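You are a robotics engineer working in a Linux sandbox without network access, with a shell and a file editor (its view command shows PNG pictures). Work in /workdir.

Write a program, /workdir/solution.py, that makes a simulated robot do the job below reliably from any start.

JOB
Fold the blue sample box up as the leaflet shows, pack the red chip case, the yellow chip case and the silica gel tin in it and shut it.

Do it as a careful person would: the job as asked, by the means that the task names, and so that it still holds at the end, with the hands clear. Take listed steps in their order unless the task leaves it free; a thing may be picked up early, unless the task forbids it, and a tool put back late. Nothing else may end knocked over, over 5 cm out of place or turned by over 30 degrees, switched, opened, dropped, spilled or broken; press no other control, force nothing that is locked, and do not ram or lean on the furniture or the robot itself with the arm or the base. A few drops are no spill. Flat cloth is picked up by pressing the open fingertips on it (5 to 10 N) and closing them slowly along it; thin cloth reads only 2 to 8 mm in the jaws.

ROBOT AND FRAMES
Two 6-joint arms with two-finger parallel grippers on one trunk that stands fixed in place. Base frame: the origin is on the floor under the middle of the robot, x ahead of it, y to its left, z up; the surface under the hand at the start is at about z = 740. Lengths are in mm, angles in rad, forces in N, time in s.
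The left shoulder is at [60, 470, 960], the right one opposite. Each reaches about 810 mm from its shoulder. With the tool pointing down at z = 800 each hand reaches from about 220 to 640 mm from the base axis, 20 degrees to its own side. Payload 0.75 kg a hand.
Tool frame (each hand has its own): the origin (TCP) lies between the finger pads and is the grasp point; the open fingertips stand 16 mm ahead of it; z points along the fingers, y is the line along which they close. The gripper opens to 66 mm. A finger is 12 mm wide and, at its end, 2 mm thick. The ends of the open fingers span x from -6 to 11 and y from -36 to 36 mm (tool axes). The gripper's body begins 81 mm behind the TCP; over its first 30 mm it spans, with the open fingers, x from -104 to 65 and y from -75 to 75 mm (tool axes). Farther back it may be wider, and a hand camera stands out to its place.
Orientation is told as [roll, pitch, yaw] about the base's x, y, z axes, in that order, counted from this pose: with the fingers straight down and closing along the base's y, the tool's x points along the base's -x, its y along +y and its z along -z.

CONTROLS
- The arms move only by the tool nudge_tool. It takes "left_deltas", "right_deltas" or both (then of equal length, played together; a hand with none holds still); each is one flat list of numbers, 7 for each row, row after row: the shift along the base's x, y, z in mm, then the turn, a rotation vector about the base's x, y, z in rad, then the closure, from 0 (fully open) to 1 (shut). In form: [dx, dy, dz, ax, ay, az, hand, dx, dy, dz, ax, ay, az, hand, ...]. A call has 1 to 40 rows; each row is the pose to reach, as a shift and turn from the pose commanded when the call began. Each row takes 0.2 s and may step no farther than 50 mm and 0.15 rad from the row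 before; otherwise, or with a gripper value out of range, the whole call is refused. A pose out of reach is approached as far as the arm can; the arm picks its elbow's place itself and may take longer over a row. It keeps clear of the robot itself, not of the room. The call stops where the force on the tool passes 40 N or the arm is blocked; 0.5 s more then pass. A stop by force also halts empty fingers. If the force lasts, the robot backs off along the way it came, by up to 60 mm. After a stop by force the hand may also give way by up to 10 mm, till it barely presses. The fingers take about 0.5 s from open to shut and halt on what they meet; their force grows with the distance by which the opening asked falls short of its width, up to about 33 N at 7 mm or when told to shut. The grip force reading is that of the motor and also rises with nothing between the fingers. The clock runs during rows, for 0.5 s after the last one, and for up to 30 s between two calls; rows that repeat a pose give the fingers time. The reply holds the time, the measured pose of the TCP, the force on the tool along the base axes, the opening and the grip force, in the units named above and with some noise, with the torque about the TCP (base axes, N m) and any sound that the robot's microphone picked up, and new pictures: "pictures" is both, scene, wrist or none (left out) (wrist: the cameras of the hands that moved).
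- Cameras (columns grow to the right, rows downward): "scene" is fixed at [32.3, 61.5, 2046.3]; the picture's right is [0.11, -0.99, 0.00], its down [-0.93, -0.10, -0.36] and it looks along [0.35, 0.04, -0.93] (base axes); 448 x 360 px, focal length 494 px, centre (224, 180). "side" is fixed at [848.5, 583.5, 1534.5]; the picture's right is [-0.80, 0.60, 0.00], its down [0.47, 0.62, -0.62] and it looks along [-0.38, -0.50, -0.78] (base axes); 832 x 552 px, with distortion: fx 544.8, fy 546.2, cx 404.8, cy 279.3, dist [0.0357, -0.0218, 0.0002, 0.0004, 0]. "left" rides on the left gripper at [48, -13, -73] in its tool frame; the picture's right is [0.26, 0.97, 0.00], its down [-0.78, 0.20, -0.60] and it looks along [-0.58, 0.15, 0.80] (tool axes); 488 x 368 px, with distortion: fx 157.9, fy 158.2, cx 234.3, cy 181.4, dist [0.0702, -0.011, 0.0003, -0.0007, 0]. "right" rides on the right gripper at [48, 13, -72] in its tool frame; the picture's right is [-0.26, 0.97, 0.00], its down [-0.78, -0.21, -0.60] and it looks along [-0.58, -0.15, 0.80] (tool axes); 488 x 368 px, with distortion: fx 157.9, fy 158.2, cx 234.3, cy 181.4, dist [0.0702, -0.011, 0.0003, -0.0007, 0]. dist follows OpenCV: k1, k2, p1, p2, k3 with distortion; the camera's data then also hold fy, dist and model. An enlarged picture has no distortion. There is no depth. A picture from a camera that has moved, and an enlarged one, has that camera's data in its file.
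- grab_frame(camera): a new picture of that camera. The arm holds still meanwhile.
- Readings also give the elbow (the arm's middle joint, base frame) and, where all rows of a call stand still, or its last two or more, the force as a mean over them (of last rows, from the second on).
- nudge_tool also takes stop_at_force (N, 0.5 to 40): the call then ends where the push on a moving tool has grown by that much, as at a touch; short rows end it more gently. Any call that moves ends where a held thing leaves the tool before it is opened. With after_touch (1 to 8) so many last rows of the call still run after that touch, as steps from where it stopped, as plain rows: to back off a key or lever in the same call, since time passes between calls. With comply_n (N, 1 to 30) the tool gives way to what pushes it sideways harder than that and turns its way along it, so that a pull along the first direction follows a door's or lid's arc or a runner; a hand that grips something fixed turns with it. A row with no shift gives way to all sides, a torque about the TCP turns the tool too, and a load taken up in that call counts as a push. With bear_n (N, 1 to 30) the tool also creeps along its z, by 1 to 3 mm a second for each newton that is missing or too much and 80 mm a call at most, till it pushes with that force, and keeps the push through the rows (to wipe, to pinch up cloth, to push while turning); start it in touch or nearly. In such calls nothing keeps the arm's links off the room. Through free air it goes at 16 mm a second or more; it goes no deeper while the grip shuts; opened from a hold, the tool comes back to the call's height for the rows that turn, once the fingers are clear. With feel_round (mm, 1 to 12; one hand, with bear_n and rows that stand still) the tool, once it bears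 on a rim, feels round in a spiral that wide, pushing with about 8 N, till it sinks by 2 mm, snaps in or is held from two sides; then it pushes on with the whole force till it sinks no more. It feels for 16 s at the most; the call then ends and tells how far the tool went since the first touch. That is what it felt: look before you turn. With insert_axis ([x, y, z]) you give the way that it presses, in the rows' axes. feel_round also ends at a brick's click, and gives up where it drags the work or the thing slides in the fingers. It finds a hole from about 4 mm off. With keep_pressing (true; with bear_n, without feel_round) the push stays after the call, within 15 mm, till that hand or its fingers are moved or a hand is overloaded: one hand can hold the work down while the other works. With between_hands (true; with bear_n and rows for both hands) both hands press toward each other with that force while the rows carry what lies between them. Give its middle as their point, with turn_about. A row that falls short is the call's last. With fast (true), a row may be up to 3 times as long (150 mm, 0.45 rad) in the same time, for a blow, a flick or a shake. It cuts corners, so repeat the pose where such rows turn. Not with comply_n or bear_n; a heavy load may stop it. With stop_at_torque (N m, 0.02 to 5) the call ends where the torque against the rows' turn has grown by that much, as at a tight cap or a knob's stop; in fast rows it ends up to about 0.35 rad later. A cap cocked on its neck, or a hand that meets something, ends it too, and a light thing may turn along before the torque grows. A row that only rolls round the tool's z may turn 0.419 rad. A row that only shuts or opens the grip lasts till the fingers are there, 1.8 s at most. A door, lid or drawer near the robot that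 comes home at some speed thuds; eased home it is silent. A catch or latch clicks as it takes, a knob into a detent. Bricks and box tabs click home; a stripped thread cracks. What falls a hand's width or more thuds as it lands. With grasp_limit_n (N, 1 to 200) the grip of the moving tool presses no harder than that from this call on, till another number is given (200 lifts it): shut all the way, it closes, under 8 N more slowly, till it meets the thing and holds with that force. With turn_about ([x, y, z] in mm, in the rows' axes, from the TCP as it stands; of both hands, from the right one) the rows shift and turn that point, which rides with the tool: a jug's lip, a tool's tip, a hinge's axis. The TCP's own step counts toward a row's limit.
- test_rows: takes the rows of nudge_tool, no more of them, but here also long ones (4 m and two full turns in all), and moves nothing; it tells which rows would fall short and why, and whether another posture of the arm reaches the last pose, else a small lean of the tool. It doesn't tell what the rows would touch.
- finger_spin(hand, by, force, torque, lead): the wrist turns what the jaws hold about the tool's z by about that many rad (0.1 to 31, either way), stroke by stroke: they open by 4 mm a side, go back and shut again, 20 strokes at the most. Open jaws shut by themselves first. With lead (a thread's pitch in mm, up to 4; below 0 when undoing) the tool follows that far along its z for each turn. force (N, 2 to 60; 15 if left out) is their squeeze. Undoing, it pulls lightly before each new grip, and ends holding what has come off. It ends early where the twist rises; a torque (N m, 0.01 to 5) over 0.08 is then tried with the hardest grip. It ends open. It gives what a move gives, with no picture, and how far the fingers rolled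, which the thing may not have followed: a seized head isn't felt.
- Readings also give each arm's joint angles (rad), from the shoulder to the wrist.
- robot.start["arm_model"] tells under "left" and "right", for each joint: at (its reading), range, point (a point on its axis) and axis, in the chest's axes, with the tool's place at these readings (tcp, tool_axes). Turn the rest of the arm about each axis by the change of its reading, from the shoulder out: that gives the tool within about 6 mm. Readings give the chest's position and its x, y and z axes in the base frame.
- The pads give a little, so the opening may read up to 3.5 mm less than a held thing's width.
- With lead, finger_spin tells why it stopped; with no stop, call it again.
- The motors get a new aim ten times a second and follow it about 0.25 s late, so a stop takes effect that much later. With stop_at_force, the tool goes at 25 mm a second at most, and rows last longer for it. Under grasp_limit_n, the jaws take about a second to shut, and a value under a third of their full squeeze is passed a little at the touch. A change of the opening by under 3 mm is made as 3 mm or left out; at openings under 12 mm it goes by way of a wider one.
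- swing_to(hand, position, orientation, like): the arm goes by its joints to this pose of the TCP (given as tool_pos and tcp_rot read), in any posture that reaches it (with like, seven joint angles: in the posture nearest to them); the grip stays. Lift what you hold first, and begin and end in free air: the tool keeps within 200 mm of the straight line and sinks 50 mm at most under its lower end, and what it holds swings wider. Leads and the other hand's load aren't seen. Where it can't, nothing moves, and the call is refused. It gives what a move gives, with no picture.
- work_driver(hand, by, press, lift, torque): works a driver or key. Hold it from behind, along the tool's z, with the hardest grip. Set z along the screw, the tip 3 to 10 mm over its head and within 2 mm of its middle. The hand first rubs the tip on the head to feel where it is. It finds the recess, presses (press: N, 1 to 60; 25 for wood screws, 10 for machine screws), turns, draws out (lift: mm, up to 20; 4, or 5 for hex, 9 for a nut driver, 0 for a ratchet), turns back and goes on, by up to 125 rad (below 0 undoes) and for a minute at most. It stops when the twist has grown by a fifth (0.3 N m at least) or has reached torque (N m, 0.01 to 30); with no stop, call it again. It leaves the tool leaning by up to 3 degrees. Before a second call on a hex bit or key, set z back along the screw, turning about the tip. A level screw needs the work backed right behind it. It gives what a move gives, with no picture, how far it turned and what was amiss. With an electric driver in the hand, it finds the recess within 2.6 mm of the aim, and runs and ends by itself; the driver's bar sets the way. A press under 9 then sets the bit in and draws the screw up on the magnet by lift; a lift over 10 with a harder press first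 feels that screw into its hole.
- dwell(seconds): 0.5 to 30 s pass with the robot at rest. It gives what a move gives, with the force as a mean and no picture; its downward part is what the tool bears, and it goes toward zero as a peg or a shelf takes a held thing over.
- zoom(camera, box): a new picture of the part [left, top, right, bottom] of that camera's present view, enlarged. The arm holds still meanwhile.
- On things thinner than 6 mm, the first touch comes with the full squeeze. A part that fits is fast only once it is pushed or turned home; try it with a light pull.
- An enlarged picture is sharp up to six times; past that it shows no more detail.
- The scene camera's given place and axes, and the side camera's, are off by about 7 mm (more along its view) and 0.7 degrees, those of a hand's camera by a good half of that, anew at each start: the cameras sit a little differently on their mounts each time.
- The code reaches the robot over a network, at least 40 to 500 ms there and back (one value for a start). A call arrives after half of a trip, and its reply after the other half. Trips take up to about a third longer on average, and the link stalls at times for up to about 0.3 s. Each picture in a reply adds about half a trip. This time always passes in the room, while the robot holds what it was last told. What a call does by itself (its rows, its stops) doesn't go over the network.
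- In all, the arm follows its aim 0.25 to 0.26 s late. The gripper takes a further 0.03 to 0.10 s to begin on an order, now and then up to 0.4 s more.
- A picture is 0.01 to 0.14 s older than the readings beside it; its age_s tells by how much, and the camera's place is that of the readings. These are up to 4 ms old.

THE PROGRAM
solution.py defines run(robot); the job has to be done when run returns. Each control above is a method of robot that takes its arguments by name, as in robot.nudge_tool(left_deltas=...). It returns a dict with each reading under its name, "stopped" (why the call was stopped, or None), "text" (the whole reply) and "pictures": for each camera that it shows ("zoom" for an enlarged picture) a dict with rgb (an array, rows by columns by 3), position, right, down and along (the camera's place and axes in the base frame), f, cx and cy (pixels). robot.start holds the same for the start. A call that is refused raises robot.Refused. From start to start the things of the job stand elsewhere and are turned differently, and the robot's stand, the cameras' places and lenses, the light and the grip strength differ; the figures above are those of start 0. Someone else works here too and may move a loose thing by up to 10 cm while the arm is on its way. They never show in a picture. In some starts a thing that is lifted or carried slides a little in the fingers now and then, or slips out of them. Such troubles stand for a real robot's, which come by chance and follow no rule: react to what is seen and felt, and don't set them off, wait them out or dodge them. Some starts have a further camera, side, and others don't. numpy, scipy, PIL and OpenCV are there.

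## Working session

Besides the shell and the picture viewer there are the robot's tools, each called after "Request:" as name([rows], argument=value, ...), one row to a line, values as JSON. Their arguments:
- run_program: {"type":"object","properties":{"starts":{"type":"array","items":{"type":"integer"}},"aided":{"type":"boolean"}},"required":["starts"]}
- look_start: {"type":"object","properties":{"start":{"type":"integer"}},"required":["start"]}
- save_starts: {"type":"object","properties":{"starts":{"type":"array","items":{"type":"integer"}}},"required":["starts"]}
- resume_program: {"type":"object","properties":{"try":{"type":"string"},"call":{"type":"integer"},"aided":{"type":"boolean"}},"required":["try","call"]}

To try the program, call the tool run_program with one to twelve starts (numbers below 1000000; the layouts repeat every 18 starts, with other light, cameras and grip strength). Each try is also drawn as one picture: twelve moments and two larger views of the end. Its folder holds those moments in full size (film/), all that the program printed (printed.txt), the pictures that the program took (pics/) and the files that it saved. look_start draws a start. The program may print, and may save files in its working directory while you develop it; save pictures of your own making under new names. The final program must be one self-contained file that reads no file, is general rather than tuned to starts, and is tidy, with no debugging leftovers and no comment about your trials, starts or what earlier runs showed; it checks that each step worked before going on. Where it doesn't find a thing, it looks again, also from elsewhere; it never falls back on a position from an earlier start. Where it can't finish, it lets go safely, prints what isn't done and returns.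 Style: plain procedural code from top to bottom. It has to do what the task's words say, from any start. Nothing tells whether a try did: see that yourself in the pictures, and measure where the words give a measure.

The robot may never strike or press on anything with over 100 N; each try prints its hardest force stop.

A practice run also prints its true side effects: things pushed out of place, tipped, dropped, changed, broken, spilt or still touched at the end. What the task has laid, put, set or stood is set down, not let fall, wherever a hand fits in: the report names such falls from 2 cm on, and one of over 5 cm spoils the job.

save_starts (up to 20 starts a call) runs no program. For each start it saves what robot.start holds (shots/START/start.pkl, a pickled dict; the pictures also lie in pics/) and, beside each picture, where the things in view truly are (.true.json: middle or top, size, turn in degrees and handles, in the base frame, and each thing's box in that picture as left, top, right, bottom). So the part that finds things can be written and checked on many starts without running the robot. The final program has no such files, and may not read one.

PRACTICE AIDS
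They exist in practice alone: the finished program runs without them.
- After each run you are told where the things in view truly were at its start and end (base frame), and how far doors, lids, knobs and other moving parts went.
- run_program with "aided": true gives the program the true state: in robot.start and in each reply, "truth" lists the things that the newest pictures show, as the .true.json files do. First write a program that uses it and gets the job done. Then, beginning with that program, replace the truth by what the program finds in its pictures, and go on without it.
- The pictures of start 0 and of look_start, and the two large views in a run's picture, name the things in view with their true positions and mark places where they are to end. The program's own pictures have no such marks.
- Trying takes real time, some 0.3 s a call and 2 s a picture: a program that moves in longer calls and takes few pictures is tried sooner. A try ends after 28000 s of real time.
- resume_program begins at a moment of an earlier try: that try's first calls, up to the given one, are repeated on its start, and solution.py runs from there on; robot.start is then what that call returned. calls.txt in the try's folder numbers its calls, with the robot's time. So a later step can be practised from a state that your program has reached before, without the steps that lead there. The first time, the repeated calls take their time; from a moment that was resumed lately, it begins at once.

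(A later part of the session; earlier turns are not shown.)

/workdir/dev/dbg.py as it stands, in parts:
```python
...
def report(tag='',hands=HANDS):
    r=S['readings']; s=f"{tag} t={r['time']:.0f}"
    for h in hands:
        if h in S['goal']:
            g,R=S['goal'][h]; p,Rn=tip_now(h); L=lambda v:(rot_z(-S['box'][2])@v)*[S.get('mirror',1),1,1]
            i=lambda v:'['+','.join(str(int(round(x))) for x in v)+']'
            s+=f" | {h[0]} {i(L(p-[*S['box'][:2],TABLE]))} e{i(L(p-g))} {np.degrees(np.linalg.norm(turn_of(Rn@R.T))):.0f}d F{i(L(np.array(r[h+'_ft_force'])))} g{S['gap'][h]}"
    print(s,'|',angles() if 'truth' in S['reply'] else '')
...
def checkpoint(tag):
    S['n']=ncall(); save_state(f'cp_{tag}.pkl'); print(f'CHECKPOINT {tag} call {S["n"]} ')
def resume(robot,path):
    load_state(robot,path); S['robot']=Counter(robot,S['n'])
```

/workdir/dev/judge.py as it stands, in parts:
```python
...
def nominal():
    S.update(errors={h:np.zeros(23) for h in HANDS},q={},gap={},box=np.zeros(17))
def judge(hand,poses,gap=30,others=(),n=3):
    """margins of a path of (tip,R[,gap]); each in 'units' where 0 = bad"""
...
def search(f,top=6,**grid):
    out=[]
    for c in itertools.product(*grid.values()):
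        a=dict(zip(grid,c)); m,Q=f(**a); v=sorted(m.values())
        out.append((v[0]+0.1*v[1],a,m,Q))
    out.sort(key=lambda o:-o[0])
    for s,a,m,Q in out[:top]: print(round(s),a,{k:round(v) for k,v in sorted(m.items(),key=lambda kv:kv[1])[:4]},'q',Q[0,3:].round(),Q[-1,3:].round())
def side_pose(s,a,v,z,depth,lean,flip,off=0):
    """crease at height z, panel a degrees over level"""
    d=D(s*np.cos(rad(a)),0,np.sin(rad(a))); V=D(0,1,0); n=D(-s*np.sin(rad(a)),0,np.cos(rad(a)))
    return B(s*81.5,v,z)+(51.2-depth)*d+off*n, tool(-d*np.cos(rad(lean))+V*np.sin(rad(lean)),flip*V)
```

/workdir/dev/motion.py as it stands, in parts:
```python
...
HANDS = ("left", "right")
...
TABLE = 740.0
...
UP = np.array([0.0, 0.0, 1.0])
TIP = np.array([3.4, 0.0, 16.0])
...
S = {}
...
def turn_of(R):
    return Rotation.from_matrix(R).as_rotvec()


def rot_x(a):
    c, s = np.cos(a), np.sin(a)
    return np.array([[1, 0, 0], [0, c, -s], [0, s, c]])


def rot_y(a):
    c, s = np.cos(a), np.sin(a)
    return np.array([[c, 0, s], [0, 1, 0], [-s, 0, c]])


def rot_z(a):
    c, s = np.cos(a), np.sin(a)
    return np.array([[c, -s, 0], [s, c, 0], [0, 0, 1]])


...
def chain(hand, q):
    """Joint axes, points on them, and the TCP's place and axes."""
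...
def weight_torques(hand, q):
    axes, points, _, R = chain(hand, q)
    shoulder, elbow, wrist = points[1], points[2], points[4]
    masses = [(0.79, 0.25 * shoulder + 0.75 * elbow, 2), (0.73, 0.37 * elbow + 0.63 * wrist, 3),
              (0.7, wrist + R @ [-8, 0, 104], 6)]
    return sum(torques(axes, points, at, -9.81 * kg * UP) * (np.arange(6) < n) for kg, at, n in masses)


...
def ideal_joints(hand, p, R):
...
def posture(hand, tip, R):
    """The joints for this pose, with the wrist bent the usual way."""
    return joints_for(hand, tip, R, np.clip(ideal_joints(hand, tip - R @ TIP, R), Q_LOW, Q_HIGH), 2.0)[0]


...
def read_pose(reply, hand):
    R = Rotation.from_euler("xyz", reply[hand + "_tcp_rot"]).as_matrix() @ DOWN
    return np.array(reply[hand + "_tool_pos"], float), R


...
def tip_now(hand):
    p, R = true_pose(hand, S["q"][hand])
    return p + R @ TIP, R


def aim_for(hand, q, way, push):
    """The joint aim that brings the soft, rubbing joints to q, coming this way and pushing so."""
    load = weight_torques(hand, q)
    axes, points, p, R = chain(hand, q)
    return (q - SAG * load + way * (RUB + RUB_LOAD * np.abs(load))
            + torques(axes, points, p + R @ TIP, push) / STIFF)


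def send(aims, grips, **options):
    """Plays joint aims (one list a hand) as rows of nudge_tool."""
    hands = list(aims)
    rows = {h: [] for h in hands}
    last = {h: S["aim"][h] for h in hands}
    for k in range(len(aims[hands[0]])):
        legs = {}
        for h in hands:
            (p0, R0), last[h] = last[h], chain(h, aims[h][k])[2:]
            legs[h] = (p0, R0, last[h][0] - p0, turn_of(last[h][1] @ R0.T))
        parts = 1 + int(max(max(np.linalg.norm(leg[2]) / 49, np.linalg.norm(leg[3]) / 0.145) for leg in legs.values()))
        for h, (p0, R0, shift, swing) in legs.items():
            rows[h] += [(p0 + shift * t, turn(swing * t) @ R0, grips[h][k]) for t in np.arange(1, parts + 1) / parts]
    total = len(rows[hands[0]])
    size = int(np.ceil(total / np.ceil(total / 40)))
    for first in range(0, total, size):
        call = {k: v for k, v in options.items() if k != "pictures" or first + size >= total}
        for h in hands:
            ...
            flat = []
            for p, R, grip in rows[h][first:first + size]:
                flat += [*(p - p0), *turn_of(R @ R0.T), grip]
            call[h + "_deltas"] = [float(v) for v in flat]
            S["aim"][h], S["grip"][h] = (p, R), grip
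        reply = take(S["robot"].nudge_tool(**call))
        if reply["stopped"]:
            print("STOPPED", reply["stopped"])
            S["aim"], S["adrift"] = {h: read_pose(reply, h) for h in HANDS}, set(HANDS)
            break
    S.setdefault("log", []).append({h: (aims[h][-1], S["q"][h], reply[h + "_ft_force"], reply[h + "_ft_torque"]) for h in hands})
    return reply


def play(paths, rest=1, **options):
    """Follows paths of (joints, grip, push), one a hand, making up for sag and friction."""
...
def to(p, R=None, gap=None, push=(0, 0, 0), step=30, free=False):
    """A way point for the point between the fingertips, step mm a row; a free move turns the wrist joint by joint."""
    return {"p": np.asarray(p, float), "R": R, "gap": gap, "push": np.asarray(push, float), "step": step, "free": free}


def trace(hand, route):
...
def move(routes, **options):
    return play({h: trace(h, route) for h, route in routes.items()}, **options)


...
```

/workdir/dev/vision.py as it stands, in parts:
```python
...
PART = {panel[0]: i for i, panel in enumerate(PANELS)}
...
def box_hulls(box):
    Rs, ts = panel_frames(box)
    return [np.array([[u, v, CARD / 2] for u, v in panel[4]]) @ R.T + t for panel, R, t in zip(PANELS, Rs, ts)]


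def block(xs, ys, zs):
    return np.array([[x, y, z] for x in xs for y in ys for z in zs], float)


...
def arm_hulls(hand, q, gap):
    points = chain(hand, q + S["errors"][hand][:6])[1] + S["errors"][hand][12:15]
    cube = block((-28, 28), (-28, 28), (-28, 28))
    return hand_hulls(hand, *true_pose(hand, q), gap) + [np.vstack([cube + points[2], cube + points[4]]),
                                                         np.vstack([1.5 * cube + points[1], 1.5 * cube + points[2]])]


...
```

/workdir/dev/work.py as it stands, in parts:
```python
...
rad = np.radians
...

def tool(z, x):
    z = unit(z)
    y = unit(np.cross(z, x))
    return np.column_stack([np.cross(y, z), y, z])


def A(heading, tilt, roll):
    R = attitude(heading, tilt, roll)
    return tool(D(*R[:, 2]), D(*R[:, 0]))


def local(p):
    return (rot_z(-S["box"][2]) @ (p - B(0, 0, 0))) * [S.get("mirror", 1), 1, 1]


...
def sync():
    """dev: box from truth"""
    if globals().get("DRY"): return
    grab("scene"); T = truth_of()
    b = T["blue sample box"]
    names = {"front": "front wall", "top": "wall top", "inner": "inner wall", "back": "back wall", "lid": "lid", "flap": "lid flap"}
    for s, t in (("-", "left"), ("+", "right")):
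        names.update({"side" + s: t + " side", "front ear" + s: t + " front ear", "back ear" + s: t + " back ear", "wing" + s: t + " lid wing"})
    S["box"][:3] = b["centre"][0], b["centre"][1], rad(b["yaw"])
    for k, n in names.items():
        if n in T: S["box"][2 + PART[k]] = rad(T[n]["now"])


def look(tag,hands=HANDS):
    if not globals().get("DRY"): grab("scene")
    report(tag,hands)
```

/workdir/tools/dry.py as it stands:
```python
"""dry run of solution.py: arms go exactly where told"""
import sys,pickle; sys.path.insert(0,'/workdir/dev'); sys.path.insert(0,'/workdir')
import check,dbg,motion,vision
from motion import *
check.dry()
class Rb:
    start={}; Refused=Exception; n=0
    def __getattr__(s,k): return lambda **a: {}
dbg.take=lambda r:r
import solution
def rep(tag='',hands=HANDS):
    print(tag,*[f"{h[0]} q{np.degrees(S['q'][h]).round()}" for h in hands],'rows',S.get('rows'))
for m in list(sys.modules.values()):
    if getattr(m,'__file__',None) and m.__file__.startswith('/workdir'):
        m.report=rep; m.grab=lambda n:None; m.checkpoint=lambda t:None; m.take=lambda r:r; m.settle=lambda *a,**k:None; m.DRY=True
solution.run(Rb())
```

Request:
resume_program(try="024_start0", call=46, aided=true)

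```text
start 0: the program ran to its end; ended at 298 s after 41 calls; force stops 0; side effects: flat box is still touched; picture: runs/026_start0/film.png
truly, at the start (base frame, mm): blue sample box middle [434.0, 20.0, 741.0], turned -3.0 degrees; red chip case middle [616.0, -199.0, 749.0], turned -67.0 degrees; blue sample box inside top [434.0, 22.0, 743.0], turned -3.0 degrees; yellow chip case middle [430.0, -234.0, 749.0], turned 151.0 degrees; silica gel tin middle [633.0, 447.0, 748.0], turned -105.0 degrees; blue sample box left front ear middle [322.0, -87.0, 741.0], turned to -0.0 degrees (shut 90.0, open 0.0); blue sample box left lid wing middle [347.0, 247.0, 741.0], turned to 0.0 degrees (shut 90.0, open 0.0); blue sample box wall top middle [428.0, -121.0, 741.0], turned to -0.0 degrees (shut 90.0, open 0.0); blue sample box inner wall middle [426.0, -149.0, 741.0], turned to -0.0 degrees (shut 90.0, open 0.0); blue sample box front wall middle [429.0, -92.0, 741.0], turned to -0.0 degrees (shut 90.0, open 0.0); blue sample box left back ear middle [332.0, 137.0, 741.0], turned to 0.0 degrees (shut 90.0, open 0.0); blue sample box lid middle [443.0, 239.0, 741.0], turned to 0.0 degrees (shut 90.0, open 0.0); blue sample box back wall middle [439.0, 132.0, 741.0], turned to -0.0 degrees (shut 90.0, open 0.0); blue sample box left side middle [327.0, 25.0, 741.0], turned to -0.0 degrees (shut 90.0, open 0.0); blue sample box lid flap middle [448.0, 342.0, 741.0], turned to 0.0 degrees (shut 90.0, open 0.0); blue sample box right lid wing middle [540.0, 238.0, 741.0], turned to 0.0 degrees (shut 90.0, open 0.0)
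truly, at the end (base frame, mm): blue sample box middle [418.0, -3.0, 741.0], turned -54.0 degrees; red chip case middle [616.0, -199.0, 749.0], turned -67.0 degrees; blue sample box inside top [419.0, -2.0, 743.0], turned -54.0 degrees; yellow chip case middle [430.0, -234.0, 749.0], turned 151.0 degrees; silica gel tin middle [633.0, 447.0, 748.0], turned -105.0 degrees; blue sample box left side middle [369.0, 64.0, 767.0], turned to 87.4 degrees (shut 90.0, open 0.0); blue sample box front wall middle [327.0, -69.0, 742.0], turned to 0.0 degrees (shut 90.0, open 0.0); blue sample box right front ear middle [390.0, -156.0, 742.0], turned to -0.1 degrees (shut 90.0, open 0.0); blue sample box wall top middle [304.0, -86.0, 742.0], turned to 0.0 degrees (shut 90.0, open 0.0); blue sample box right side middle [481.0, -90.0, 742.0], turned to 1.2 degrees (shut 90.0, open 0.0); blue sample box left back ear middle [455.0, 134.0, 767.0], turned to -13.0 degrees (shut 90.0, open 0.0); blue sample box inner wall middle [281.0, -103.0, 742.0], turned to -0.0 degrees (shut 90.0, open 0.0); blue sample box left front ear middle [275.0, 3.0, 767.0], turned to -13.0 degrees (shut 90.0, open 0.0); blue sample box back wall middle [509.0, 63.0, 742.0], turned to 0.0 degrees (shut 90.0, open 0.0); blue sample box right back ear middle [571.0, -24.0, 743.0], turned to 1.1 degrees (shut 90.0, open 0.0); blue sample box left lid wing middle [541.0, 206.0, 742.0], turned to 0.0 degrees (shut 90.0, open 0.0)
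truly, parts that move: blue sample box left front ear turns from 90 (shut) to 0 (open) degrees: -0 at the start, -27.9 to -0 on the way, -13 at the end; blue sample box left lid wing turns from 90 (shut) to 0 (open) degrees: 0 at the start, 0 to 0 on the way, 0 at the end; blue sample box wall top turns from 90 (shut) to 0 (open) degrees: -0 at the start, -0 to -0 on the way, 0 at the end; blue sample box inner wall turns from 90 (shut) to 0 (open) degrees: -0 at the start, -0 to -0 on the way, -0 at the end; blue sample box front wall turns from 90 (shut) to 0 (open) degrees: -0 at the start, -0.4 to 0.1 on the way, 0 at the end; blue sample box left back ear turns from 90 (shut) to 0 (open) degrees: 0 at the start, -27.9 to 0 on the way, -13 at the end; blue sample box lid turns from 90 (shut) to 0 (open) degrees: 0 at the start, -0.5 to 1.4 on the way, 0 at the end; blue sample box back wall turns from 90 (shut) to 0 (open) degrees: -0 at the start, -1.5 to 2.3 on the way, 0 at the end
ready t=145 | l [-116,39,33] e[2,-1,5] 1d F[0,0,0] g0.0 | r [41,-57,7] e[1,-2,2] 2d F[0,1,9] g20.8 | [403,5,741]-45.0 t0 lside=59
CHECKPOINT ready call 49 
to 90 0 t=149 | l [-84,39,45] e[0,-1,4] 1d F[-2,1,0] g0.0 | [404,5,741]-46.0 t0 lside=94
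    free t=153 | [405,4,741]-46.0 t0 lside=62
to 110 0 t=157 | l [-69,40,45] e[2,0,5] 1d F[-3,-1,1] g0.0 | [411,2,741]-50.0 t0 lside=101
    free t=161 | [411,2,741]-50.0 t0 lside=59
to 110 10 t=165 | l [-70,39,46] e[1,-1,6] 1d F[-3,0,0] g0.0 | [411,2,741]-50.0 t0 lside=100
    free t=180 | [412,1,741]-50.0 t0 lside=59
to 130 0 t=184 | l [-58,39,39] e[0,-1,5] 1d F[-4,-1,2] g0.0 | [412,1,741]-50.0 t0 lside=116
    free t=187 | [412,1,741]-51.0 t0 lside=64
to 150 0 t=191 | l [-46,39,31] e[2,-1,7] 1d F[-3,0,2] g0.0 | [412,1,741]-51.0 t0 lside=135
    free t=195 | [414,0,741]-52.0 t0 lside=73
to 165 0 t=201 | l [-39,39,27] e[5,-1,13] 2d F[-7,1,6] g0.0 | [415,-1,741]-52.0 t0 lbear=-16 lfear=-16 lside=142
    free t=205 | [415,-1,741]-52.0 t0 lbear=-3 lfear=-3 lside=80
to 175 0 t=211 | l [-36,38,25] e[6,-2,17] 2d F[-5,-1,9] g0.0 | [416,-2,741]-53.0 t0 lbear=-25 lfear=-25 lside=145
    free t=215 | [416,-2,741]-53.0 t0 lbear=-9 lfear=-9 lside=84
to 175 10 t=221 | l [-36,38,23] e[6,-2,15] 2d F[-8,-1,11] g0.0 | [417,-3,741]-54.0 t0 lbear=-28 lfear=-28 lside=146
    free t=235 | [418,-3,741]-54.0 t0 lbear=-13 lfear=-13 lside=87
30 s t=266 | [418,-3,741]-54.0 t0 lbear=-13 lfear=-13 lside=87
60 s t=297 | [418,-3,741]-54.0 t0 lbear=-13 lfear=-13 lside=87
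```

```bash
cd /workdir
python - <<'EOF'
import sys; sys.path.insert(0,'dev')
from judge import *
c=pickle.load(open('runs/026_start0/cp_ready.pkl','rb')); S.update(c)
np.set_printoptions(precision=1)
for i,l in enumerate(c['log']):
    if i<15: continue
    for h,v in l.items():
        a,q=v[:2]; pa=chain(h,a)[2]; pq=chain(h,q)[2]; pr=chain(h,a+SAG*weight_torques(h,q))[2]
        print(i,h[0],'aim-meas',pa-pq,'meas-pred',pq-pr,np.degrees(q-a-SAG*weight_torques(h,q)).round(1))
    if i>24: break
l=c['log'][-1]
for h,v in l.items():
        a,q=v[:2]; pa=chain(h,a)[2]; pq=chain(h,q)[2]; print(h,pa-pq)
EOF
```

```text
15 l aim-meas [0.6 0.5 6.5] meas-pred [ 2.7 -3.6  4.7] [ 0.2 -0.3 -0.4 -0.  -0.4 -0.1]
16 l aim-meas [ 0.  -0.4  5.7] meas-pred [ 3.1 -2.5  5.8] [-0.  -0.4 -0.5  0.  -0.2  0.1]
17 l aim-meas [ 2.6 -1.5  4. ] meas-pred [ 1.1 -1.9  4.7] [-0.2 -0.5 -0.2 -0.6  0.6  0.1]
17 r aim-meas [ -5.5  -7.4 -16.1] meas-pred [ 9.7 13.1 27.8] [ 0.6 -2.3 -1.9 -2.2  2.2  2.4]
left [ 2.6 -1.5  4. ]
right [ -5.5  -7.4 -16.1]
```

```bash
cd /workdir; python - <<'EOF'
import sys; sys.path.insert(0,'dev')
from judge import *
c=pickle.load(open('runs/026_start0/cp_ready.pkl','rb')); S.update(c)
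np.set_printoptions(precision=1)
print(len(c['log']))
for i,l in enumerate(c['log']):
    if i<3 or i>13: continue
    for h,v in l.items():
        a,q=v[:2]; pa=chain(h,a)[2]; pq=chain(h,q)[2]; pr=chain(h,a+SAG*weight_torques(h,q))[2]
        print(i,h[0],'aim-meas',pa-pq,'meas-pred',pq-pr,np.degrees(q-a-SAG*weight_torques(h,q)).round(1))
EOF
sed -n 22,32p runs/024_start0/calls.txt
```

```text
18
3 r aim-meas [ 6.1  4.5 15.8] meas-pred [-1.4 -0.5 -1.7] [ 0.   0.1  0.1 -0.1  0.1 -0.2]
4 r aim-meas [ 4.1  4.3 12.9] meas-pred [-1.2  0.5 -0.3] [ 0.1  0.   0.1  0.2 -0.1 -0.5]
5 l aim-meas [ 3.  -2.2  7.7] meas-pred [-0.1 -0.4  0.3] [ 0.1 -0.1 -0.   0.1 -0.2  0.3]
6 l aim-meas [ 1.7 -3.   7.5] meas-pred [1.2 0.3 0.5] [-0.2  0.1 -0.1  0.   0.3 -0.3]
7 r aim-meas [-2.6 -0.9 -4.1] meas-pred [ 4.5  3.2 11.1] [-0.4 -0.7 -1.2  0.4  0.5 -0.6]
8 l aim-meas [ 1.5 -0.4  1.7] meas-pred [ 2.  -3.1  7.1] [ 0.1 -0.8  0.   1.3  0.1 -2. ]
9 l aim-meas [-1.8 -0.3  0. ] meas-pred [ 4.6 -2.4  8.1] [-0.1 -0.7 -0.4  0.2  0.2  0.2]
10 l aim-meas [ 0.6 -0.7  4.3] meas-pred [ 3.6 -3.2  7.2] [ 0.  -0.8 -0.2  0.1 -0.4 -0.9]
11 l aim-meas [-1.5  0.7  1.8] meas-pred [ 4.8 -3.5  7.5] [-0.  -0.5 -0.6  0.4 -0.3 -0.5]
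12 l aim-meas [ 1.2 -1.6  6.6] meas-pred [ 2.9 -2.3  6. ] [ 0.  -0.7 -0.  -0.  -0.4 -0.9]
13 l aim-meas [-0.1 -1.5  5.8] meas-pred [ 3.5 -1.5  4.6] [-0.2 -0.3 -0.4  0.2 -0.  -0.7]
22 83.0 s grab_frame
23 90.6 s nudge_tool
24 90.7 s grab_frame
25 92.3 s nudge_tool
26 92.4 s grab_frame
27 97.0 s nudge_tool
28 97.2 s grab_frame
29 100.5 s nudge_tool
30 100.7 s grab_frame
31 103.8 s nudge_tool
32 104.0 s grab_frame
```

```bash
cd /workdir; python - <<'EOF'
s=open('/workdir/dev/motion.py').read()
s=s.replace('''            S["aim"], S["adrift"] = {h: read_pose(reply, h) for h in HANDS}, set(HANDS)
''','''            for h in hands:
                S["aim"][h] = chain(h, aim_for(h, S["q"][h], 0, np.zeros(3)))[2:]
''')
s=s.replace('''    return play({h: trace(h, route) for h, route in routes.items()}, **options)
''','''    reply = play({h: trace(h, route) for h, route in routes.items()}, **options)
    for h, route in routes.items():
        if route[-1]["free"] and not reply.get("stopped"):
            anchor(h)
    return reply


def anchor(hand):
    """After a move through free air: a clear miss shows that the robot's command has shifted against the aim."""
    (goal, R_goal), (p, R), (aim, R_aim) = S["goal"][hand], tip_now(hand), S["aim"][hand]
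    twist = R @ R_goal.T
    if np.linalg.norm(p - goal) > 3 or np.linalg.norm(turn_of(twist)) > 0.04:
        print("   ANCHOR", hand, np.round(p - goal), np.degrees(turn_of(twist)).round())
        S["aim"][hand] = aim + p - R @ TIP - goal + R_goal @ TIP, twist @ R_aim
''')
open('/workdir/dev/motion.py','w').write(s)
s=open('/workdir/dev/work.py').read()
a=s.index('def D('); b=s.index('def tool(')
s=s[:a]+'''def lay(x, y, yaw, z=0, pitch=0, roll=0, about=(0, 0, 0)):
    """Sets the work frame: the box at this place, raised by z, front end up by pitch, lid hand's side up by roll."""
    flat = rot_z(yaw) * [S.get("mirror", 1), 1, 1]
    axes = flat @ rot_x(-rad(pitch)) @ rot_y(rad(roll))
    S["frame"] = np.array([x, y, TABLE + z]) + (flat - axes) @ about, axes


def D(u, v, z):
    """A direction of the work frame; u runs from the lid hand's side to the front hand's."""
    return S["frame"][1] @ [u, v, z]


def B(u, v, z):
    return S["frame"][0] + D(u, v, z)


'''+s[b:]
s=s.replace('''    return (rot_z(-S["box"][2]) @ (p - B(0, 0, 0))) * [S.get("mirror", 1), 1, 1]''','''    return (p - S["frame"][0]) @ S["frame"][1]''')
s=s.replace('''def look(''','''    lay(*S["box"][:3])


def look(''')
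s=s.replace('''    if globals().get("DRY"): return
''','''    if globals().get("DRY"): return lay(*S["box"][:3])
''')
open('/workdir/dev/work.py','w').write(s)
s=open('/workdir/dev/dbg.py').read()
s=s.replace("L=lambda v:(rot_z(-S['box'][2])@v)*[S.get('mirror',1),1,1]","L=lambda v:v@S['frame'][1]").replace("L(p-[*S['box'][:2],TABLE])","L(p-S['frame'][0])")
open('/workdir/dev/dbg.py','w').write(s)
s=open('/workdir/dev/judge.py').read()
s+='''
def folded(**k):
    """hulls of the box at S['box'] place with these folds (degrees)"""
    b=S['box'].copy(); b[3:]=0
    for n,a in k.items():
        for name,i in PART.items():
            if name.rstrip('+-').replace(' ','_')==n: b[2+i]=rad(a)
    return dict(zip(PART,box_hulls(b)))
def hulls_at(hand,tip,R,gap):
    q=ideal_joints(hand,tip-R@TIP,R); return arm_hulls(hand,q,gap)[:7]
'''
open('/workdir/dev/judge.py','w').write(s)
EOF
cat > /tmp/s1.py <<'EOF'
import sys; sys.path.insert(0,'/workdir/dev')
from judge import *
nominal()
for c in [(400,20,-45),(400,20,-55),(400,0,-65)]:
  c=(c[0],c[1],rad(c[2])); S['box'][:3]=c; print(c)
  def f(lean,flip,v):
    lay(*c,80,14,10,(0,-75,0)); P=[side_pose(-1,5,v,1.35,d,lean,flip) for d in (-15,25)]
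    lay(*c,70,0,5); P+=[side_pose(-1,5,v,1.35,25,lean,flip)]
    lay(*c); P+=[side_pose(-1,a,v,z,25,lean,flip) for a,z in ((30,45),(50,20),(70,4),(95,4))]
    return judge('left',P)
  search(f,top=2,lean=range(-40,41,5),flip=(1,-1),v=(0,15,30))
  def f(lean,flip,v):
    lay(*c,70,0,5); P=[side_pose(1,25,v,1.35,d,lean,flip)+(60,) for d in (-25,25)]
    lay(*c); P+=[side_pose(1,a,v,z,25,lean,flip) for a,z in ((30,45),(50,20),(70,4),(95,4))]
    return judge('right',P)
  search(f,top=2,lean=range(-40,41,5),flip=(1,-1),v=(0,15,30))
  lay(*c)
  for h,s in (('left',-1),('right',1)):
    def f(dh,tilt,roll):
      R=A((0 if s<0 else 180)+dh,tilt,roll)
      return judge(h,[(B(s*u,0,z),R,0) for u,z in ((135,25),(85,40),(50,20))])
    search(f,top=2,dh=range(-40,41,10),tilt=(30,40,50),roll=(90,-90))
EOF
time python /tmp/s1.py
```

```text
(400, 20, np.float64(-0.7853981633974483))
18 {'lean': -25, 'flip': -1, 'v': 0} {'table': 16, 'stand': 17, 'roll': 21, 'sing': 25} q [144.  83. -71.] [28. 64. 75.]
16 {'lean': -30, 'flip': -1, 'v': 0} {'table': 13, 'roll': 30, 'elbow': 32, 'stand': 33} q [136.  84. -70.] [33. 65. 70.]
20 {'lean': 30, 'flip': -1, 'v': 0} {'sing': 18, 'sh': 20, 'table': 28, 'reach': 45} q [ 79.  75. -43.] [-17.  24.  18.]
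16 {'lean': 30, 'flip': -1, 'v': 15} {'sh': 14, 'sing': 22, 'table': 28, 'reach': 36} q [ 79.  75. -40.] [-16.  26.  16.]
28 {'dh': -40, 'tilt': 50, 'roll': -90} {'table': 25, 'sing': 36, 'elbow': 41, 'stand': 53} q [118.  39. -68.] [105.  34. -50.]
28 {'dh': -40, 'tilt': 40, 'roll': -90} {'sing': 23, 'elbow': 45, 'table': 46, 'stand': 55} q [102.  26. -48.] [ 80.  26. -24.]
38 {'dh': -40, 'tilt': 30, 'roll': 90} {'sh': 33, 'reach': 47, 'sing': 51, 'table': 67} q [35. 51.  8.] [35. 44. 14.]
38 {'dh': -40, 'tilt': 40, 'roll': 90} {'sh': 33, 'table': 46, 'sing': 46, 'reach': 56} q [51. 49. -8.] [54. 41. -5.]
(400, 20, np.float64(-0.9599310885968813))
22 {'lean': -20, 'flip': -1, 'v': 0} {'table': 19, 'sing': 28, 'elbow': 33, 'roll': 34} q [129.  78. -68.] [20. 69. 71.]
21 {'lean': -15, 'flip': -1, 'v': 15} {'table': 19, 'sing': 20, 'roll': 29, 'elbow': 32} q [134.  77. -69.] [15. 68. 73.]
31 {'lean': 20, 'flip': -1, 'v': 0} {'sh': 28, 'table': 31, 'sing': 37, 'reach': 61} q [ 79.  74. -44.] [-15.  42.  26.]
30 {'lean': 25, 'flip': -1, 'v': 15} {'sing': 27, 'sh': 28, 'table': 30, 'reach': 64} q [ 83.  70. -46.] [-20.  36.  29.]
40 {'dh': -40, 'tilt': 40, 'roll': -90} {'sing': 36, 'table': 46, 'elbow': 50, 'sh': 59} q [ 82.  34. -42.] [ 69.  35. -23.]
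33 {'dh': -40, 'tilt': 30, 'roll': -90} {'sing': 28, 'elbow': 54, 'sh': 60, 'table': 67} q [ 58.  29. -16.] [45. 34.  2.]
44 {'dh': -30, 'tilt': 40, 'roll': 90} {'sh': 40, 'sing': 45, 'table': 46, 'reach': 71} q [ 54.  47. -12.] [56. 40. -7.]
44 {'dh': -30, 'tilt': 30, 'roll': 90} {'sh': 39, 'sing': 49, 'reach': 60, 'table': 67} q [37. 48.  4.] [36. 43. 13.]
(400, 0, np.float64(-1.1344640137963142))
26 {'lean': -15, 'flip': -1, 'v': 0} {'table': 22, 'sing': 31, 'sh': 37, 'elbow': 41} q [119.  73. -61.] [13. 74. 67.]
24 {'lean': -10, 'flip': -1, 'v': 15} {'table': 22, 'sing': 23, 'roll': 37, 'sh': 38} q [124.  71. -63.] [ 8. 72. 69.]
38 {'lean': 10, 'flip': -1, 'v': 0} {'table': 34, 'sh': 35, 'sing': 48, 'reach': 54} q [ 77.  75. -46.] [-11.  55.  30.]
37 {'lean': 15, 'flip': -1, 'v': 15} {'table': 33, 'sh': 36, 'sing': 39, 'reach': 56} q [ 81.  71. -48.] [-14.  50.  33.]
51 {'dh': -40, 'tilt': 40, 'roll': -90} {'table': 46, 'sing': 48, 'sh': 49, 'elbow': 60} q [ 66.  42. -36.] [ 59.  43. -20.]
46 {'dh': -40, 'tilt': 30, 'roll': -90} {'sing': 41, 'sh': 51, 'elbow': 63, 'table': 67} q [ 49.  37. -17.] [41. 43. -2.]
51 {'dh': -20, 'tilt': 30, 'roll': 90} {'sing': 46, 'sh': 46, 'table': 67, 'reach': 75} q [40. 44. -3.] [39. 41.  8.]
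49 {'dh': -20, 'tilt': 40, 'roll': 90} {'sing': 44, 'sh': 46, 'table': 46, 'elbow': 81} q [ 57.  45. -20.] [ 59.  39. -13.]
real	0m1.816s
user	0m1.971s
sys	0m0.048s
```

```bash
cd /workdir; cat >> dev/judge.py <<'EOF'
def flank(R, height):
    """Corners of the shut fingers at their tip and at this height over it, from the tip."""
    tips = block((-5.5, 5.5), (-2, 2), (0,)) @ R.T
    edges = block((-27.5, 27.5), (-23, 23), (-61,)) @ R.T - tips
    return np.vstack([tips, tips + edges * ((height - tips[:, 2]) / edges[:, 2])[:, None]])
def ear_point(s, e, b, R, away=0, r=42, z=31):
    d, n = D(-s * np.sin(rad(b)), e * np.cos(rad(b)), 0), D(s * np.cos(rad(b)), e * np.sin(rad(b)), 0)
    corners = flank(R, 49 - z)
    return B(81.5 * s, 83.2 * e, z) + (r - corners[4:].mean(0) @ d) * d + (CARD / 2 + away - (corners @ n).min()) * n
EOF
cat > /tmp/s1.py <<'EOF'
import sys; sys.path.insert(0,'/workdir/dev')
from judge import *
nominal()
c=(400,20,rad(-45)); S['box'][:3]=c; lay(*c)
walls=folded(side=90)
W=[walls[k] for k in ('side-','side+')]
for h,v,hd in (('left',55,-90),('right',-20,90)):
    def f(dh,tilt,roll): return judge(h,[(B(0,v,z),A(hd+dh,tilt,roll),44) for z in (80,4)],others=[('walls',W,0)])
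    search(f,top=3,dh=range(-40,41,10),tilt=(20,30,40),roll=(0,180))
HL=hulls_at('left',B(0,55,4),A(-70,35,180),44); HR=hulls_at('right',B(0,-20,4),A(70,35,0),44)
for h,s,e,O in (('right',-1,-1,HL),('right',1,-1,HL),('left',-1,1,HR),('left',1,1,HR)):
    print(h,s,e)
    def f(hd,tilt,roll):
        R=A(hd,tilt,roll)
        return judge(h,[(ear_point(s,e,b,R),R,0) for b in (-20,45,100,150)],others=[('hand',O,0)],n=1)
    search(f,top=3,hd=range(-180,180,30),tilt=(10,20,30),roll=range(-180,180,45))
EOF
time python /tmp/s1.py
```

```text
29 {'dh': 10, 'tilt': 20, 'roll': 0} {'sh': 26, 'walls': 30, 'reach': 32, 'table': 59} q [ 21.  71. -92.] [ 22.  63. -95.]
28 {'dh': 10, 'tilt': 20, 'roll': 180} {'sh': 25, 'walls': 30, 'reach': 32, 'table': 61} q [21. 71. 88.] [22. 63. 84.]
27 {'dh': 20, 'tilt': 20, 'roll': 0} {'walls': 24, 'sh': 31, 'reach': 41, 'table': 59} q [ 21.  66. -83.] [ 23.  57. -87.]
40 {'dh': 0, 'tilt': 20, 'roll': 0} {'walls': 36, 'sing': 39, 'sh': 41, 'table': 59} q [-6. 45. 15.] [-7. 36. 17.]
33 {'dh': -10, 'tilt': 20, 'roll': 0} {'walls': 29, 'sh': 40, 'sing': 42, 'reach': 59} q [-11.  47.  29.] [-13.  38.  32.]
33 {'dh': 10, 'tilt': 20, 'roll': 0} {'walls': 29, 'sing': 37, 'sh': 42, 'table': 59} q [-0. 44.  1.] [-0. 35.  1.]
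right -1 -1
37 {'hd': -180, 'tilt': 20, 'roll': 45} {'sh': 34, 'stand': 35, 'hand': 36, 'reach': 40} q [ 24.  53. -41.] [ 22.  63. -45.]
36 {'hd': -180, 'tilt': 20, 'roll': -135} {'stand': 33, 'roll': 34, 'sh': 36, 'reach': 40} q [ 24.  52. 138.] [ 22.  62. 134.]
36 {'hd': -180, 'tilt': 30, 'roll': 45} {'sh': 33, 'stand': 35, 'hand': 40, 'reach': 44} q [ 38.  52. -53.] [ 34.  63. -55.]
right 1 -1
52 {'hd': 60, 'tilt': 10, 'roll': 0} {'sing': 47, 'sh': 48, 'reach': 60, 'hand': 62} q [-8. 41. 37.] [-8. 52. 43.]
52 {'hd': 60, 'tilt': 10, 'roll': -90} {'sing': 47, 'sh': 48, 'reach': 60, 'hand': 62} q [ -8.  41. -52.] [ -8.  52. -47.]
52 {'hd': 150, 'tilt': 10, 'roll': -180} {'sh': 46, 'sing': 53, 'roll': 54, 'reach': 55} q [ 12.  47. 107.] [ 10.  55. 118.]
left -1 1
48 {'hd': -60, 'tilt': 30, 'roll': 135} {'roll': 43, 'sing': 51, 'hand': 52, 'sh': 52} q [ 44.  44. 115.] [ 41.  45. 129.]
43 {'hd': -60, 'tilt': 30, 'roll': -45} {'hand': 38, 'sh': 51, 'sing': 52, 'elbow': 69} q [ 44.  45. -64.] [ 40.  46. -49.]
42 {'hd': -60, 'tilt': 30, 'roll': -135} {'hand': 37, 'sh': 50, 'sing': 52, 'elbow': 68} q [44. 45. 25.] [40. 45. 40.]
left 1 1
6 {'hd': 0, 'tilt': 30, 'roll': -90} {'hand': 4, 'sh': 13, 'reach': 16, 'sing': 23} q [ 3. 42. 84.] [-2. 27. 94.]
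1 {'hd': 0, 'tilt': 30, 'roll': 90} {'hand': 0, 'sh': 14, 'reach': 16, 'sing': 23} q [  3.  42. -95.] [ -3.  27. -85.]
1 {'hd': 0, 'tilt': 30, 'roll': -135} {'hand': 0, 'sh': 10, 'reach': 11, 'sing': 22} q [  3.  43. 130.] [ -3.  26. 139.]
real	0m3.624s
user	0m3.747s
sys	0m0.052s
```

```bash
cd /workdir; cat > /tmp/s1.py <<'EOF'
import sys; sys.path.insert(0,'/workdir/dev')
from judge import *
nominal()
c=(400,30,rad(-45)); S['box'][:3]=c; lay(*c)
HL=hulls_at('left',B(0,22,4),A(-75,22,180),40); HR=hulls_at('right',B(0,-55,4),A(90,25,180),44)
HR=hulls_at('right',B(0,-55,4),A(90,25,0),44)
print(judge('left',[(B(0,22,4),A(-75,22,180),40)],others=[(k,[v],0) for k,v in folded(side=90,back_ear=88).items() if 'side' in k or 'back ear' in k]))
print(judge('right',[(B(0,-55,4),A(90,25,0),44)]))
for h,s,e,O in (('right',-1,-1,HL),('right',1,-1,HL),('left',-1,1,HR),('left',1,1,HR)):
    print(h,s,e)
    def f(hd,tilt,roll):
        R=A(hd,tilt,roll)
        return judge(h,[(ear_point(s,e,b,R),R,0) for b in (-20,45,100,150)],others=[('hand',O,0)],n=1)
    search(f,top=3,hd=range(-180,180,15),tilt=(10,20,30),roll=range(-180,180,45))
EOF
time python /tmp/s1.py
```

```text
({'reach': np.float64(45.54917293124678), 'sing': np.float64(70.95262139280983), 'q5': np.float64(129.39650480958687), 'roll': np.float64(84.29835978039853), 'elbow': np.float64(103.279013561034), 'sh': np.float64(31.644744224640476), 'table': np.float64(55.73642413697792), 'stand': np.float64(174.222869980905), 'side-': np.float64(26.163716215321447), 'back ear-': np.float64(19.31848361921242), 'side+': np.float64(42.51020399752975), 'back ear+': np.float64(6.115760062448633)}, array([[41.5, 52.2, 68.7, 25.9, 57.3, 87.7]]))
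({'reach': np.float64(91.79048270370004), 'sing': np.float64(20.61712015193946), 'q5': np.float64(196.51050646408072), 'roll': np.float64(145.59202584402965), 'elbow': np.float64(81.11908530089498), 'sh': np.float64(52.51569246605631), 'table': np.float64(51.31657456318635), 'stand': np.float64(67.32379149615122)}, array([[ 59.1,  41.7,  90.9, -14.8,  23.7,  26.4]]))
right -1 -1
25 {'hd': 165, 'tilt': 20, 'roll': -45} {'stand': 23, 'hand': 25, 'sh': 39, 'reach': 46} q [  23.   46. -115.] [  22.   55. -121.]
22 {'hd': 165, 'tilt': 30, 'roll': -45} {'stand': 20, 'hand': 25, 'roll': 32, 'sh': 41} q [  40.   41. -131.] [  36.   51. -134.]
22 {'hd': 135, 'tilt': 10, 'roll': -90} {'hand': 19, 'stand': 24, 'sh': 39, 'reach': 43} q [   5.   48. -114.] [   6.   56. -123.]
right 1 -1
46 {'hd': 150, 'tilt': 30, 'roll': 90} {'hand': 42, 'sing': 44, 'sh': 48, 'elbow': 70} q [ 43.  44. -12.] [38. 45.  3.]
44 {'hd': 150, 'tilt': 30, 'roll': 0} {'hand': 39, 'sing': 44, 'sh': 49, 'elbow': 69} q [  43.   43. -102.] [ 38.  45. -87.]
42 {'hd': 165, 'tilt': 30, 'roll': 0} {'hand': 38, 'sh': 42, 'reach': 58, 'sing': 59} q [  38.   54. -110.] [ 36.  56. -97.]
left -1 1
51 {'hd': -75, 'tilt': 30, 'roll': 135} {'sh': 46, 'roll': 54, 'hand': 57, 'reach': 65} q [ 38.  54. 106.] [ 37.  55. 118.]
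49 {'hd': -60, 'tilt': 30, 'roll': 135} {'roll': 44, 'hand': 48, 'sing': 51, 'sh': 54} q [ 45.  44. 113.] [ 41.  45. 128.]
47 {'hd': -60, 'tilt': 30, 'roll': -45} {'hand': 42, 'sing': 52, 'sh': 52, 'elbow': 67} q [ 44.  45. -65.] [ 41.  46. -51.]
left 1 1
11 {'hd': -15, 'tilt': 30, 'roll': -135} {'sh': 10, 'reach': 12, 'hand': 16, 'sing': 26} q [ 15.  46. 105.] [ 18.  27. 105.]
10 {'hd': 0, 'tilt': 30, 'roll': -135} {'hand': 8, 'sh': 14, 'reach': 16, 'sing': 21} q [  3.  41. 128.] [ -2.  25. 138.]
9 {'hd': 15, 'tilt': 30, 'roll': -90} {'hand': 7, 'sh': 15, 'reach': 17, 'sing': 24} q [ -9.  42. 108.] [-20.  29. 124.]
real	0m7.710s
user	0m7.703s
sys	0m0.170s
```

```bash
cd /workdir; cat > dev/steps.py <<'EOF'
from judge import *
L, F = "left", "right"
HOME = (400, 25, rad(-45))


def over(p, R, gap, height=100, step=15):
    """Comes through free air to a place over p, then down."""
    return [to([p[0], p[1], TABLE + height], R, gap, free=True), to(p + 8 * UP, step=step)]


def rise(hand, height=100):
    p = tip_now(hand)[0]
    return [to(p, step=4), to([p[0], p[1], max(p[2], TABLE + height)], step=20)]


def hold(u, v, R, gap=44, height=100, force=20):
    return over(B(u, v, 5), R, gap, height) + [to(B(u, v, 4), push=-force * UP, step=4)]


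def pinch():
    V = D(0, 1, 0)
    move({L: hold(0, 110, A(-90, 35, 180), 30),
          F: over(B(2, -69, 5), A(90, 30, 0), 66) + [to(B(2, -69, 5), push=-10 * UP, step=4), to(B(2, -76, 4), push=-3 * V - 12 * UP, step=1)]})
    move({F: [to(B(2, -75, 3), push=-12 * UP, step=1), to(B(2, -75, 3), gap=40, push=-12 * UP, step=1)]}, rest=4, grasp_limit_n=14); report('pinch')
    move({L: rise(L) + [to(B(-100, 200, 200), A(-50, 10, 0), free=True)]})
    move({F: [to(B(2, -75, 3), step=4), to(B(2, -75, 30), step=8)]})
    S["box"][:3] = HOME
    lay(*HOME)
    move({F: [to(B(0, -75, 60), A(90, 24, 0), step=8)]}); look('moved', [F])


def fold_sides():
    lay(*HOME, 80, 14, 10, (0, -75, 0))
    near = lambda a, z, depth, off=0: side_pose(-1, a, 0, z, depth, -25, -1, off)
    far = lambda a, z, depth, off=0: side_pose(1, a, 0, z, depth, 30, -1, off)
    move({F: [to(B(0, -75, 0), A(90, 38, 0), step=8)], L: [to(*near(5, 30, -45), 40, free=True)]}); look('rolled')
    move({L: [to(*near(5, 1, -15), step=15), to(*near(5, 1, 25), step=8), to(*near(5, 1, 25), gap=0)]}, rest=3, grasp_limit_n=200); look('grip')
    move({F: [to(B(0, -75, 0), gap=60), to(B(0, -90, 50), step=15), to(B(80, -150, 100), step=30)]}); look('released', [L])
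    lay(*HOME, 70, 0, 5)
    move({L: [to(*near(5, 1, 25), step=8)], F: [to(*far(25, 40, -70), 62, free=True), to(*far(25, 0, -30), step=15)]}); look('level')
    move({F: [to(*far(25, 0, 25), step=8), to(*far(25, 0, 25), gap=0)]}, rest=3, grasp_limit_n=200); look('grip')
    lay(*HOME)
    steps = ((30, 55), (40, 40), (50, 25), (60, 12), (70, 4), (82, 3), (95, 3))
    move({L: [to(*near(a, z, 25), step=30) for a, z in steps], F: [to(*far(a, z, 25), step=30) for a, z in steps]}); look('95')
    move({h: [to(*pose(a, 2, 25), step=30) for a in (85, 75, 65, 58)] + [to(*pose(58, 2, 25), gap=36), to(*pose(58, 2, -30), step=12)]
          for h, pose in ((L, near), (F, far))}); look('let go')


def side_point(s, a, r=40):
    return B(s * (81.5 + r * np.cos(rad(a)) + 3 * np.sin(rad(a))), 0, 1.35 + r * np.sin(rad(a)) - 3 * np.cos(rad(a)))


def push_sides(angle):
    hands = ((L, -1, A(-30, 45, -90)), (F, 1, A(150, 45, 90)))
    move({h: [to(B(s * 150, 0, 70), R, 0, free=True), to(B(s * 140, 0, 22), step=15)] for h, s, R in hands})
    move({h: [to(side_point(s, a), step=8) for a in np.linspace(40, angle, 12)] for h, s, R in hands}, rest=2); look(f'pushed {angle}')
    move({h: [to(side_point(s, a), step=12) for a in np.linspace(angle, 70, 7)] + [to(B(s * 130, 0, 90), step=20)] for h, s, R in hands}); look('free', [])


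def fold_ear(hand, s, e, R, angle):
    move({hand: over(ear_point(s, e, 0, R, 22), R, 0) + [to(ear_point(s, e, 0, R, 22))]})
    move({hand: [to(ear_point(s, e, b, R), step=8) for b in np.linspace(0, angle, 14)]}, rest=2); look(f'ear {s} {e} to {angle}', [hand])
    move({hand: [to(ear_point(s, e, b, R, 3), step=15) for b in np.linspace(angle, 70, 5)] + [to(ear_point(s, e, 70, R, 3) + 70 * UP, step=20)]}); look('  free', [])


def fold_ears():
    move({F: hold(-10, -55, A(80, 25, 0)), L: [to(B(-100, 150, 120), A(-60, 30, -45), free=True)]})
    fold_ear(L, -1, 1, A(-60, 30, -45), 150)
    fold_ear(L, 1, 1, A(-10, 30, -135), 150)
    move({F: rise(F) + [to(B(60, -170, 110), A(150, 30, 0), 0, free=True)], L: [to(B(0, 100, 110), A(-75, 22, 0), 40, free=True)]})
    move({L: hold(0, 20, A(-75, 22, 0), 40)})
    fold_ear(F, 1, -1, A(150, 30, 0), 150)
    fold_ear(F, -1, -1, A(165, 20, -45), 150)
EOF
cat > solution.py <<'EOF'
import sys,pickle,time; sys.path.insert(0,'/workdir/dev')
from steps import *
def run(robot):
    resume(robot,'/workdir/runs/024_start0/cp_pinched.pkl')
    S['box'][:3]=HOME
    fold_sides(); sync(); checkpoint('sides')
    push_sides(146); sync(); checkpoint('pushed')
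    fold_ears(); checkpoint('ears')
EOF
python tools/dry.py
```

```text
rolled l q[ 32.  28. 151. 143.  80. -68.] r q[56. 28. 99.  6. 27. 15.] rows 21
grip l q[ 38.  40. 136. 148.  78. -67.] r q[56. 28. 99.  6. 27. 15.] rows 36
released l q[ 38.  40. 136. 148.  78. -67.] rows 50
level l q[ 40.  38. 138. 153.  75. -81.] r q[ 20.  58.  67.  80.  75. -39.] rows 69
grip l q[ 40.  38. 138. 153.  75. -81.] r q[ 25.  57.  74.  85.  70. -44.] rows 84
   REACH left 3.1
   REACH right 3.2
95 l q[42. 42. 85. 32. 60. 75.] r q[48. 42. 85. -3. 22.  8.] rows 104
   REACH left 3.2
let go l q[ 41.  19. 127.  88.  24.   5.] r q[ 31.  43.  82.  57.  43. -39.] rows 123
pushed 146 l q[ 44.  33. 116. 115.  21. -44.] r q[ 36.  53.  73.  58.  51. -11.] rows 158
free rows 174
ear -1 1 to 150 l q[ 37.  39.  91.  44.  43. -49.] rows 245
  free rows 262
ear 1 1 to 150 l q[ 45.  44.  81.  16.  23. 117.] rows 322
  free rows 338
   CLOSE {'hands': (0, 'd405/d405', 24)}
ear 1 -1 to 150 r q[ 43.  42.  85.  40.  44. -84.] rows 435
   CLOSE {'hands': (0, 'd405/d405', 1)}
  free rows 451
   CLOSE {'hands': (0, 'd405/wrist', 26)}
ear -1 -1 to 150 r q[  55.   47.   72.   24.   53. -118.] rows 503
   CLOSE {'hands': (0, 'd405/rail', 1)}
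  free rows 520
```

```bash
cd /workdir; sed -i 's/A(-75, 22, 0)/A(-75, 22, 180)/g' dev/steps.py; python tools/dry.py | grep -v rows
```

```text
   REACH left 3.1
   REACH right 3.2
   REACH left 3.2
```

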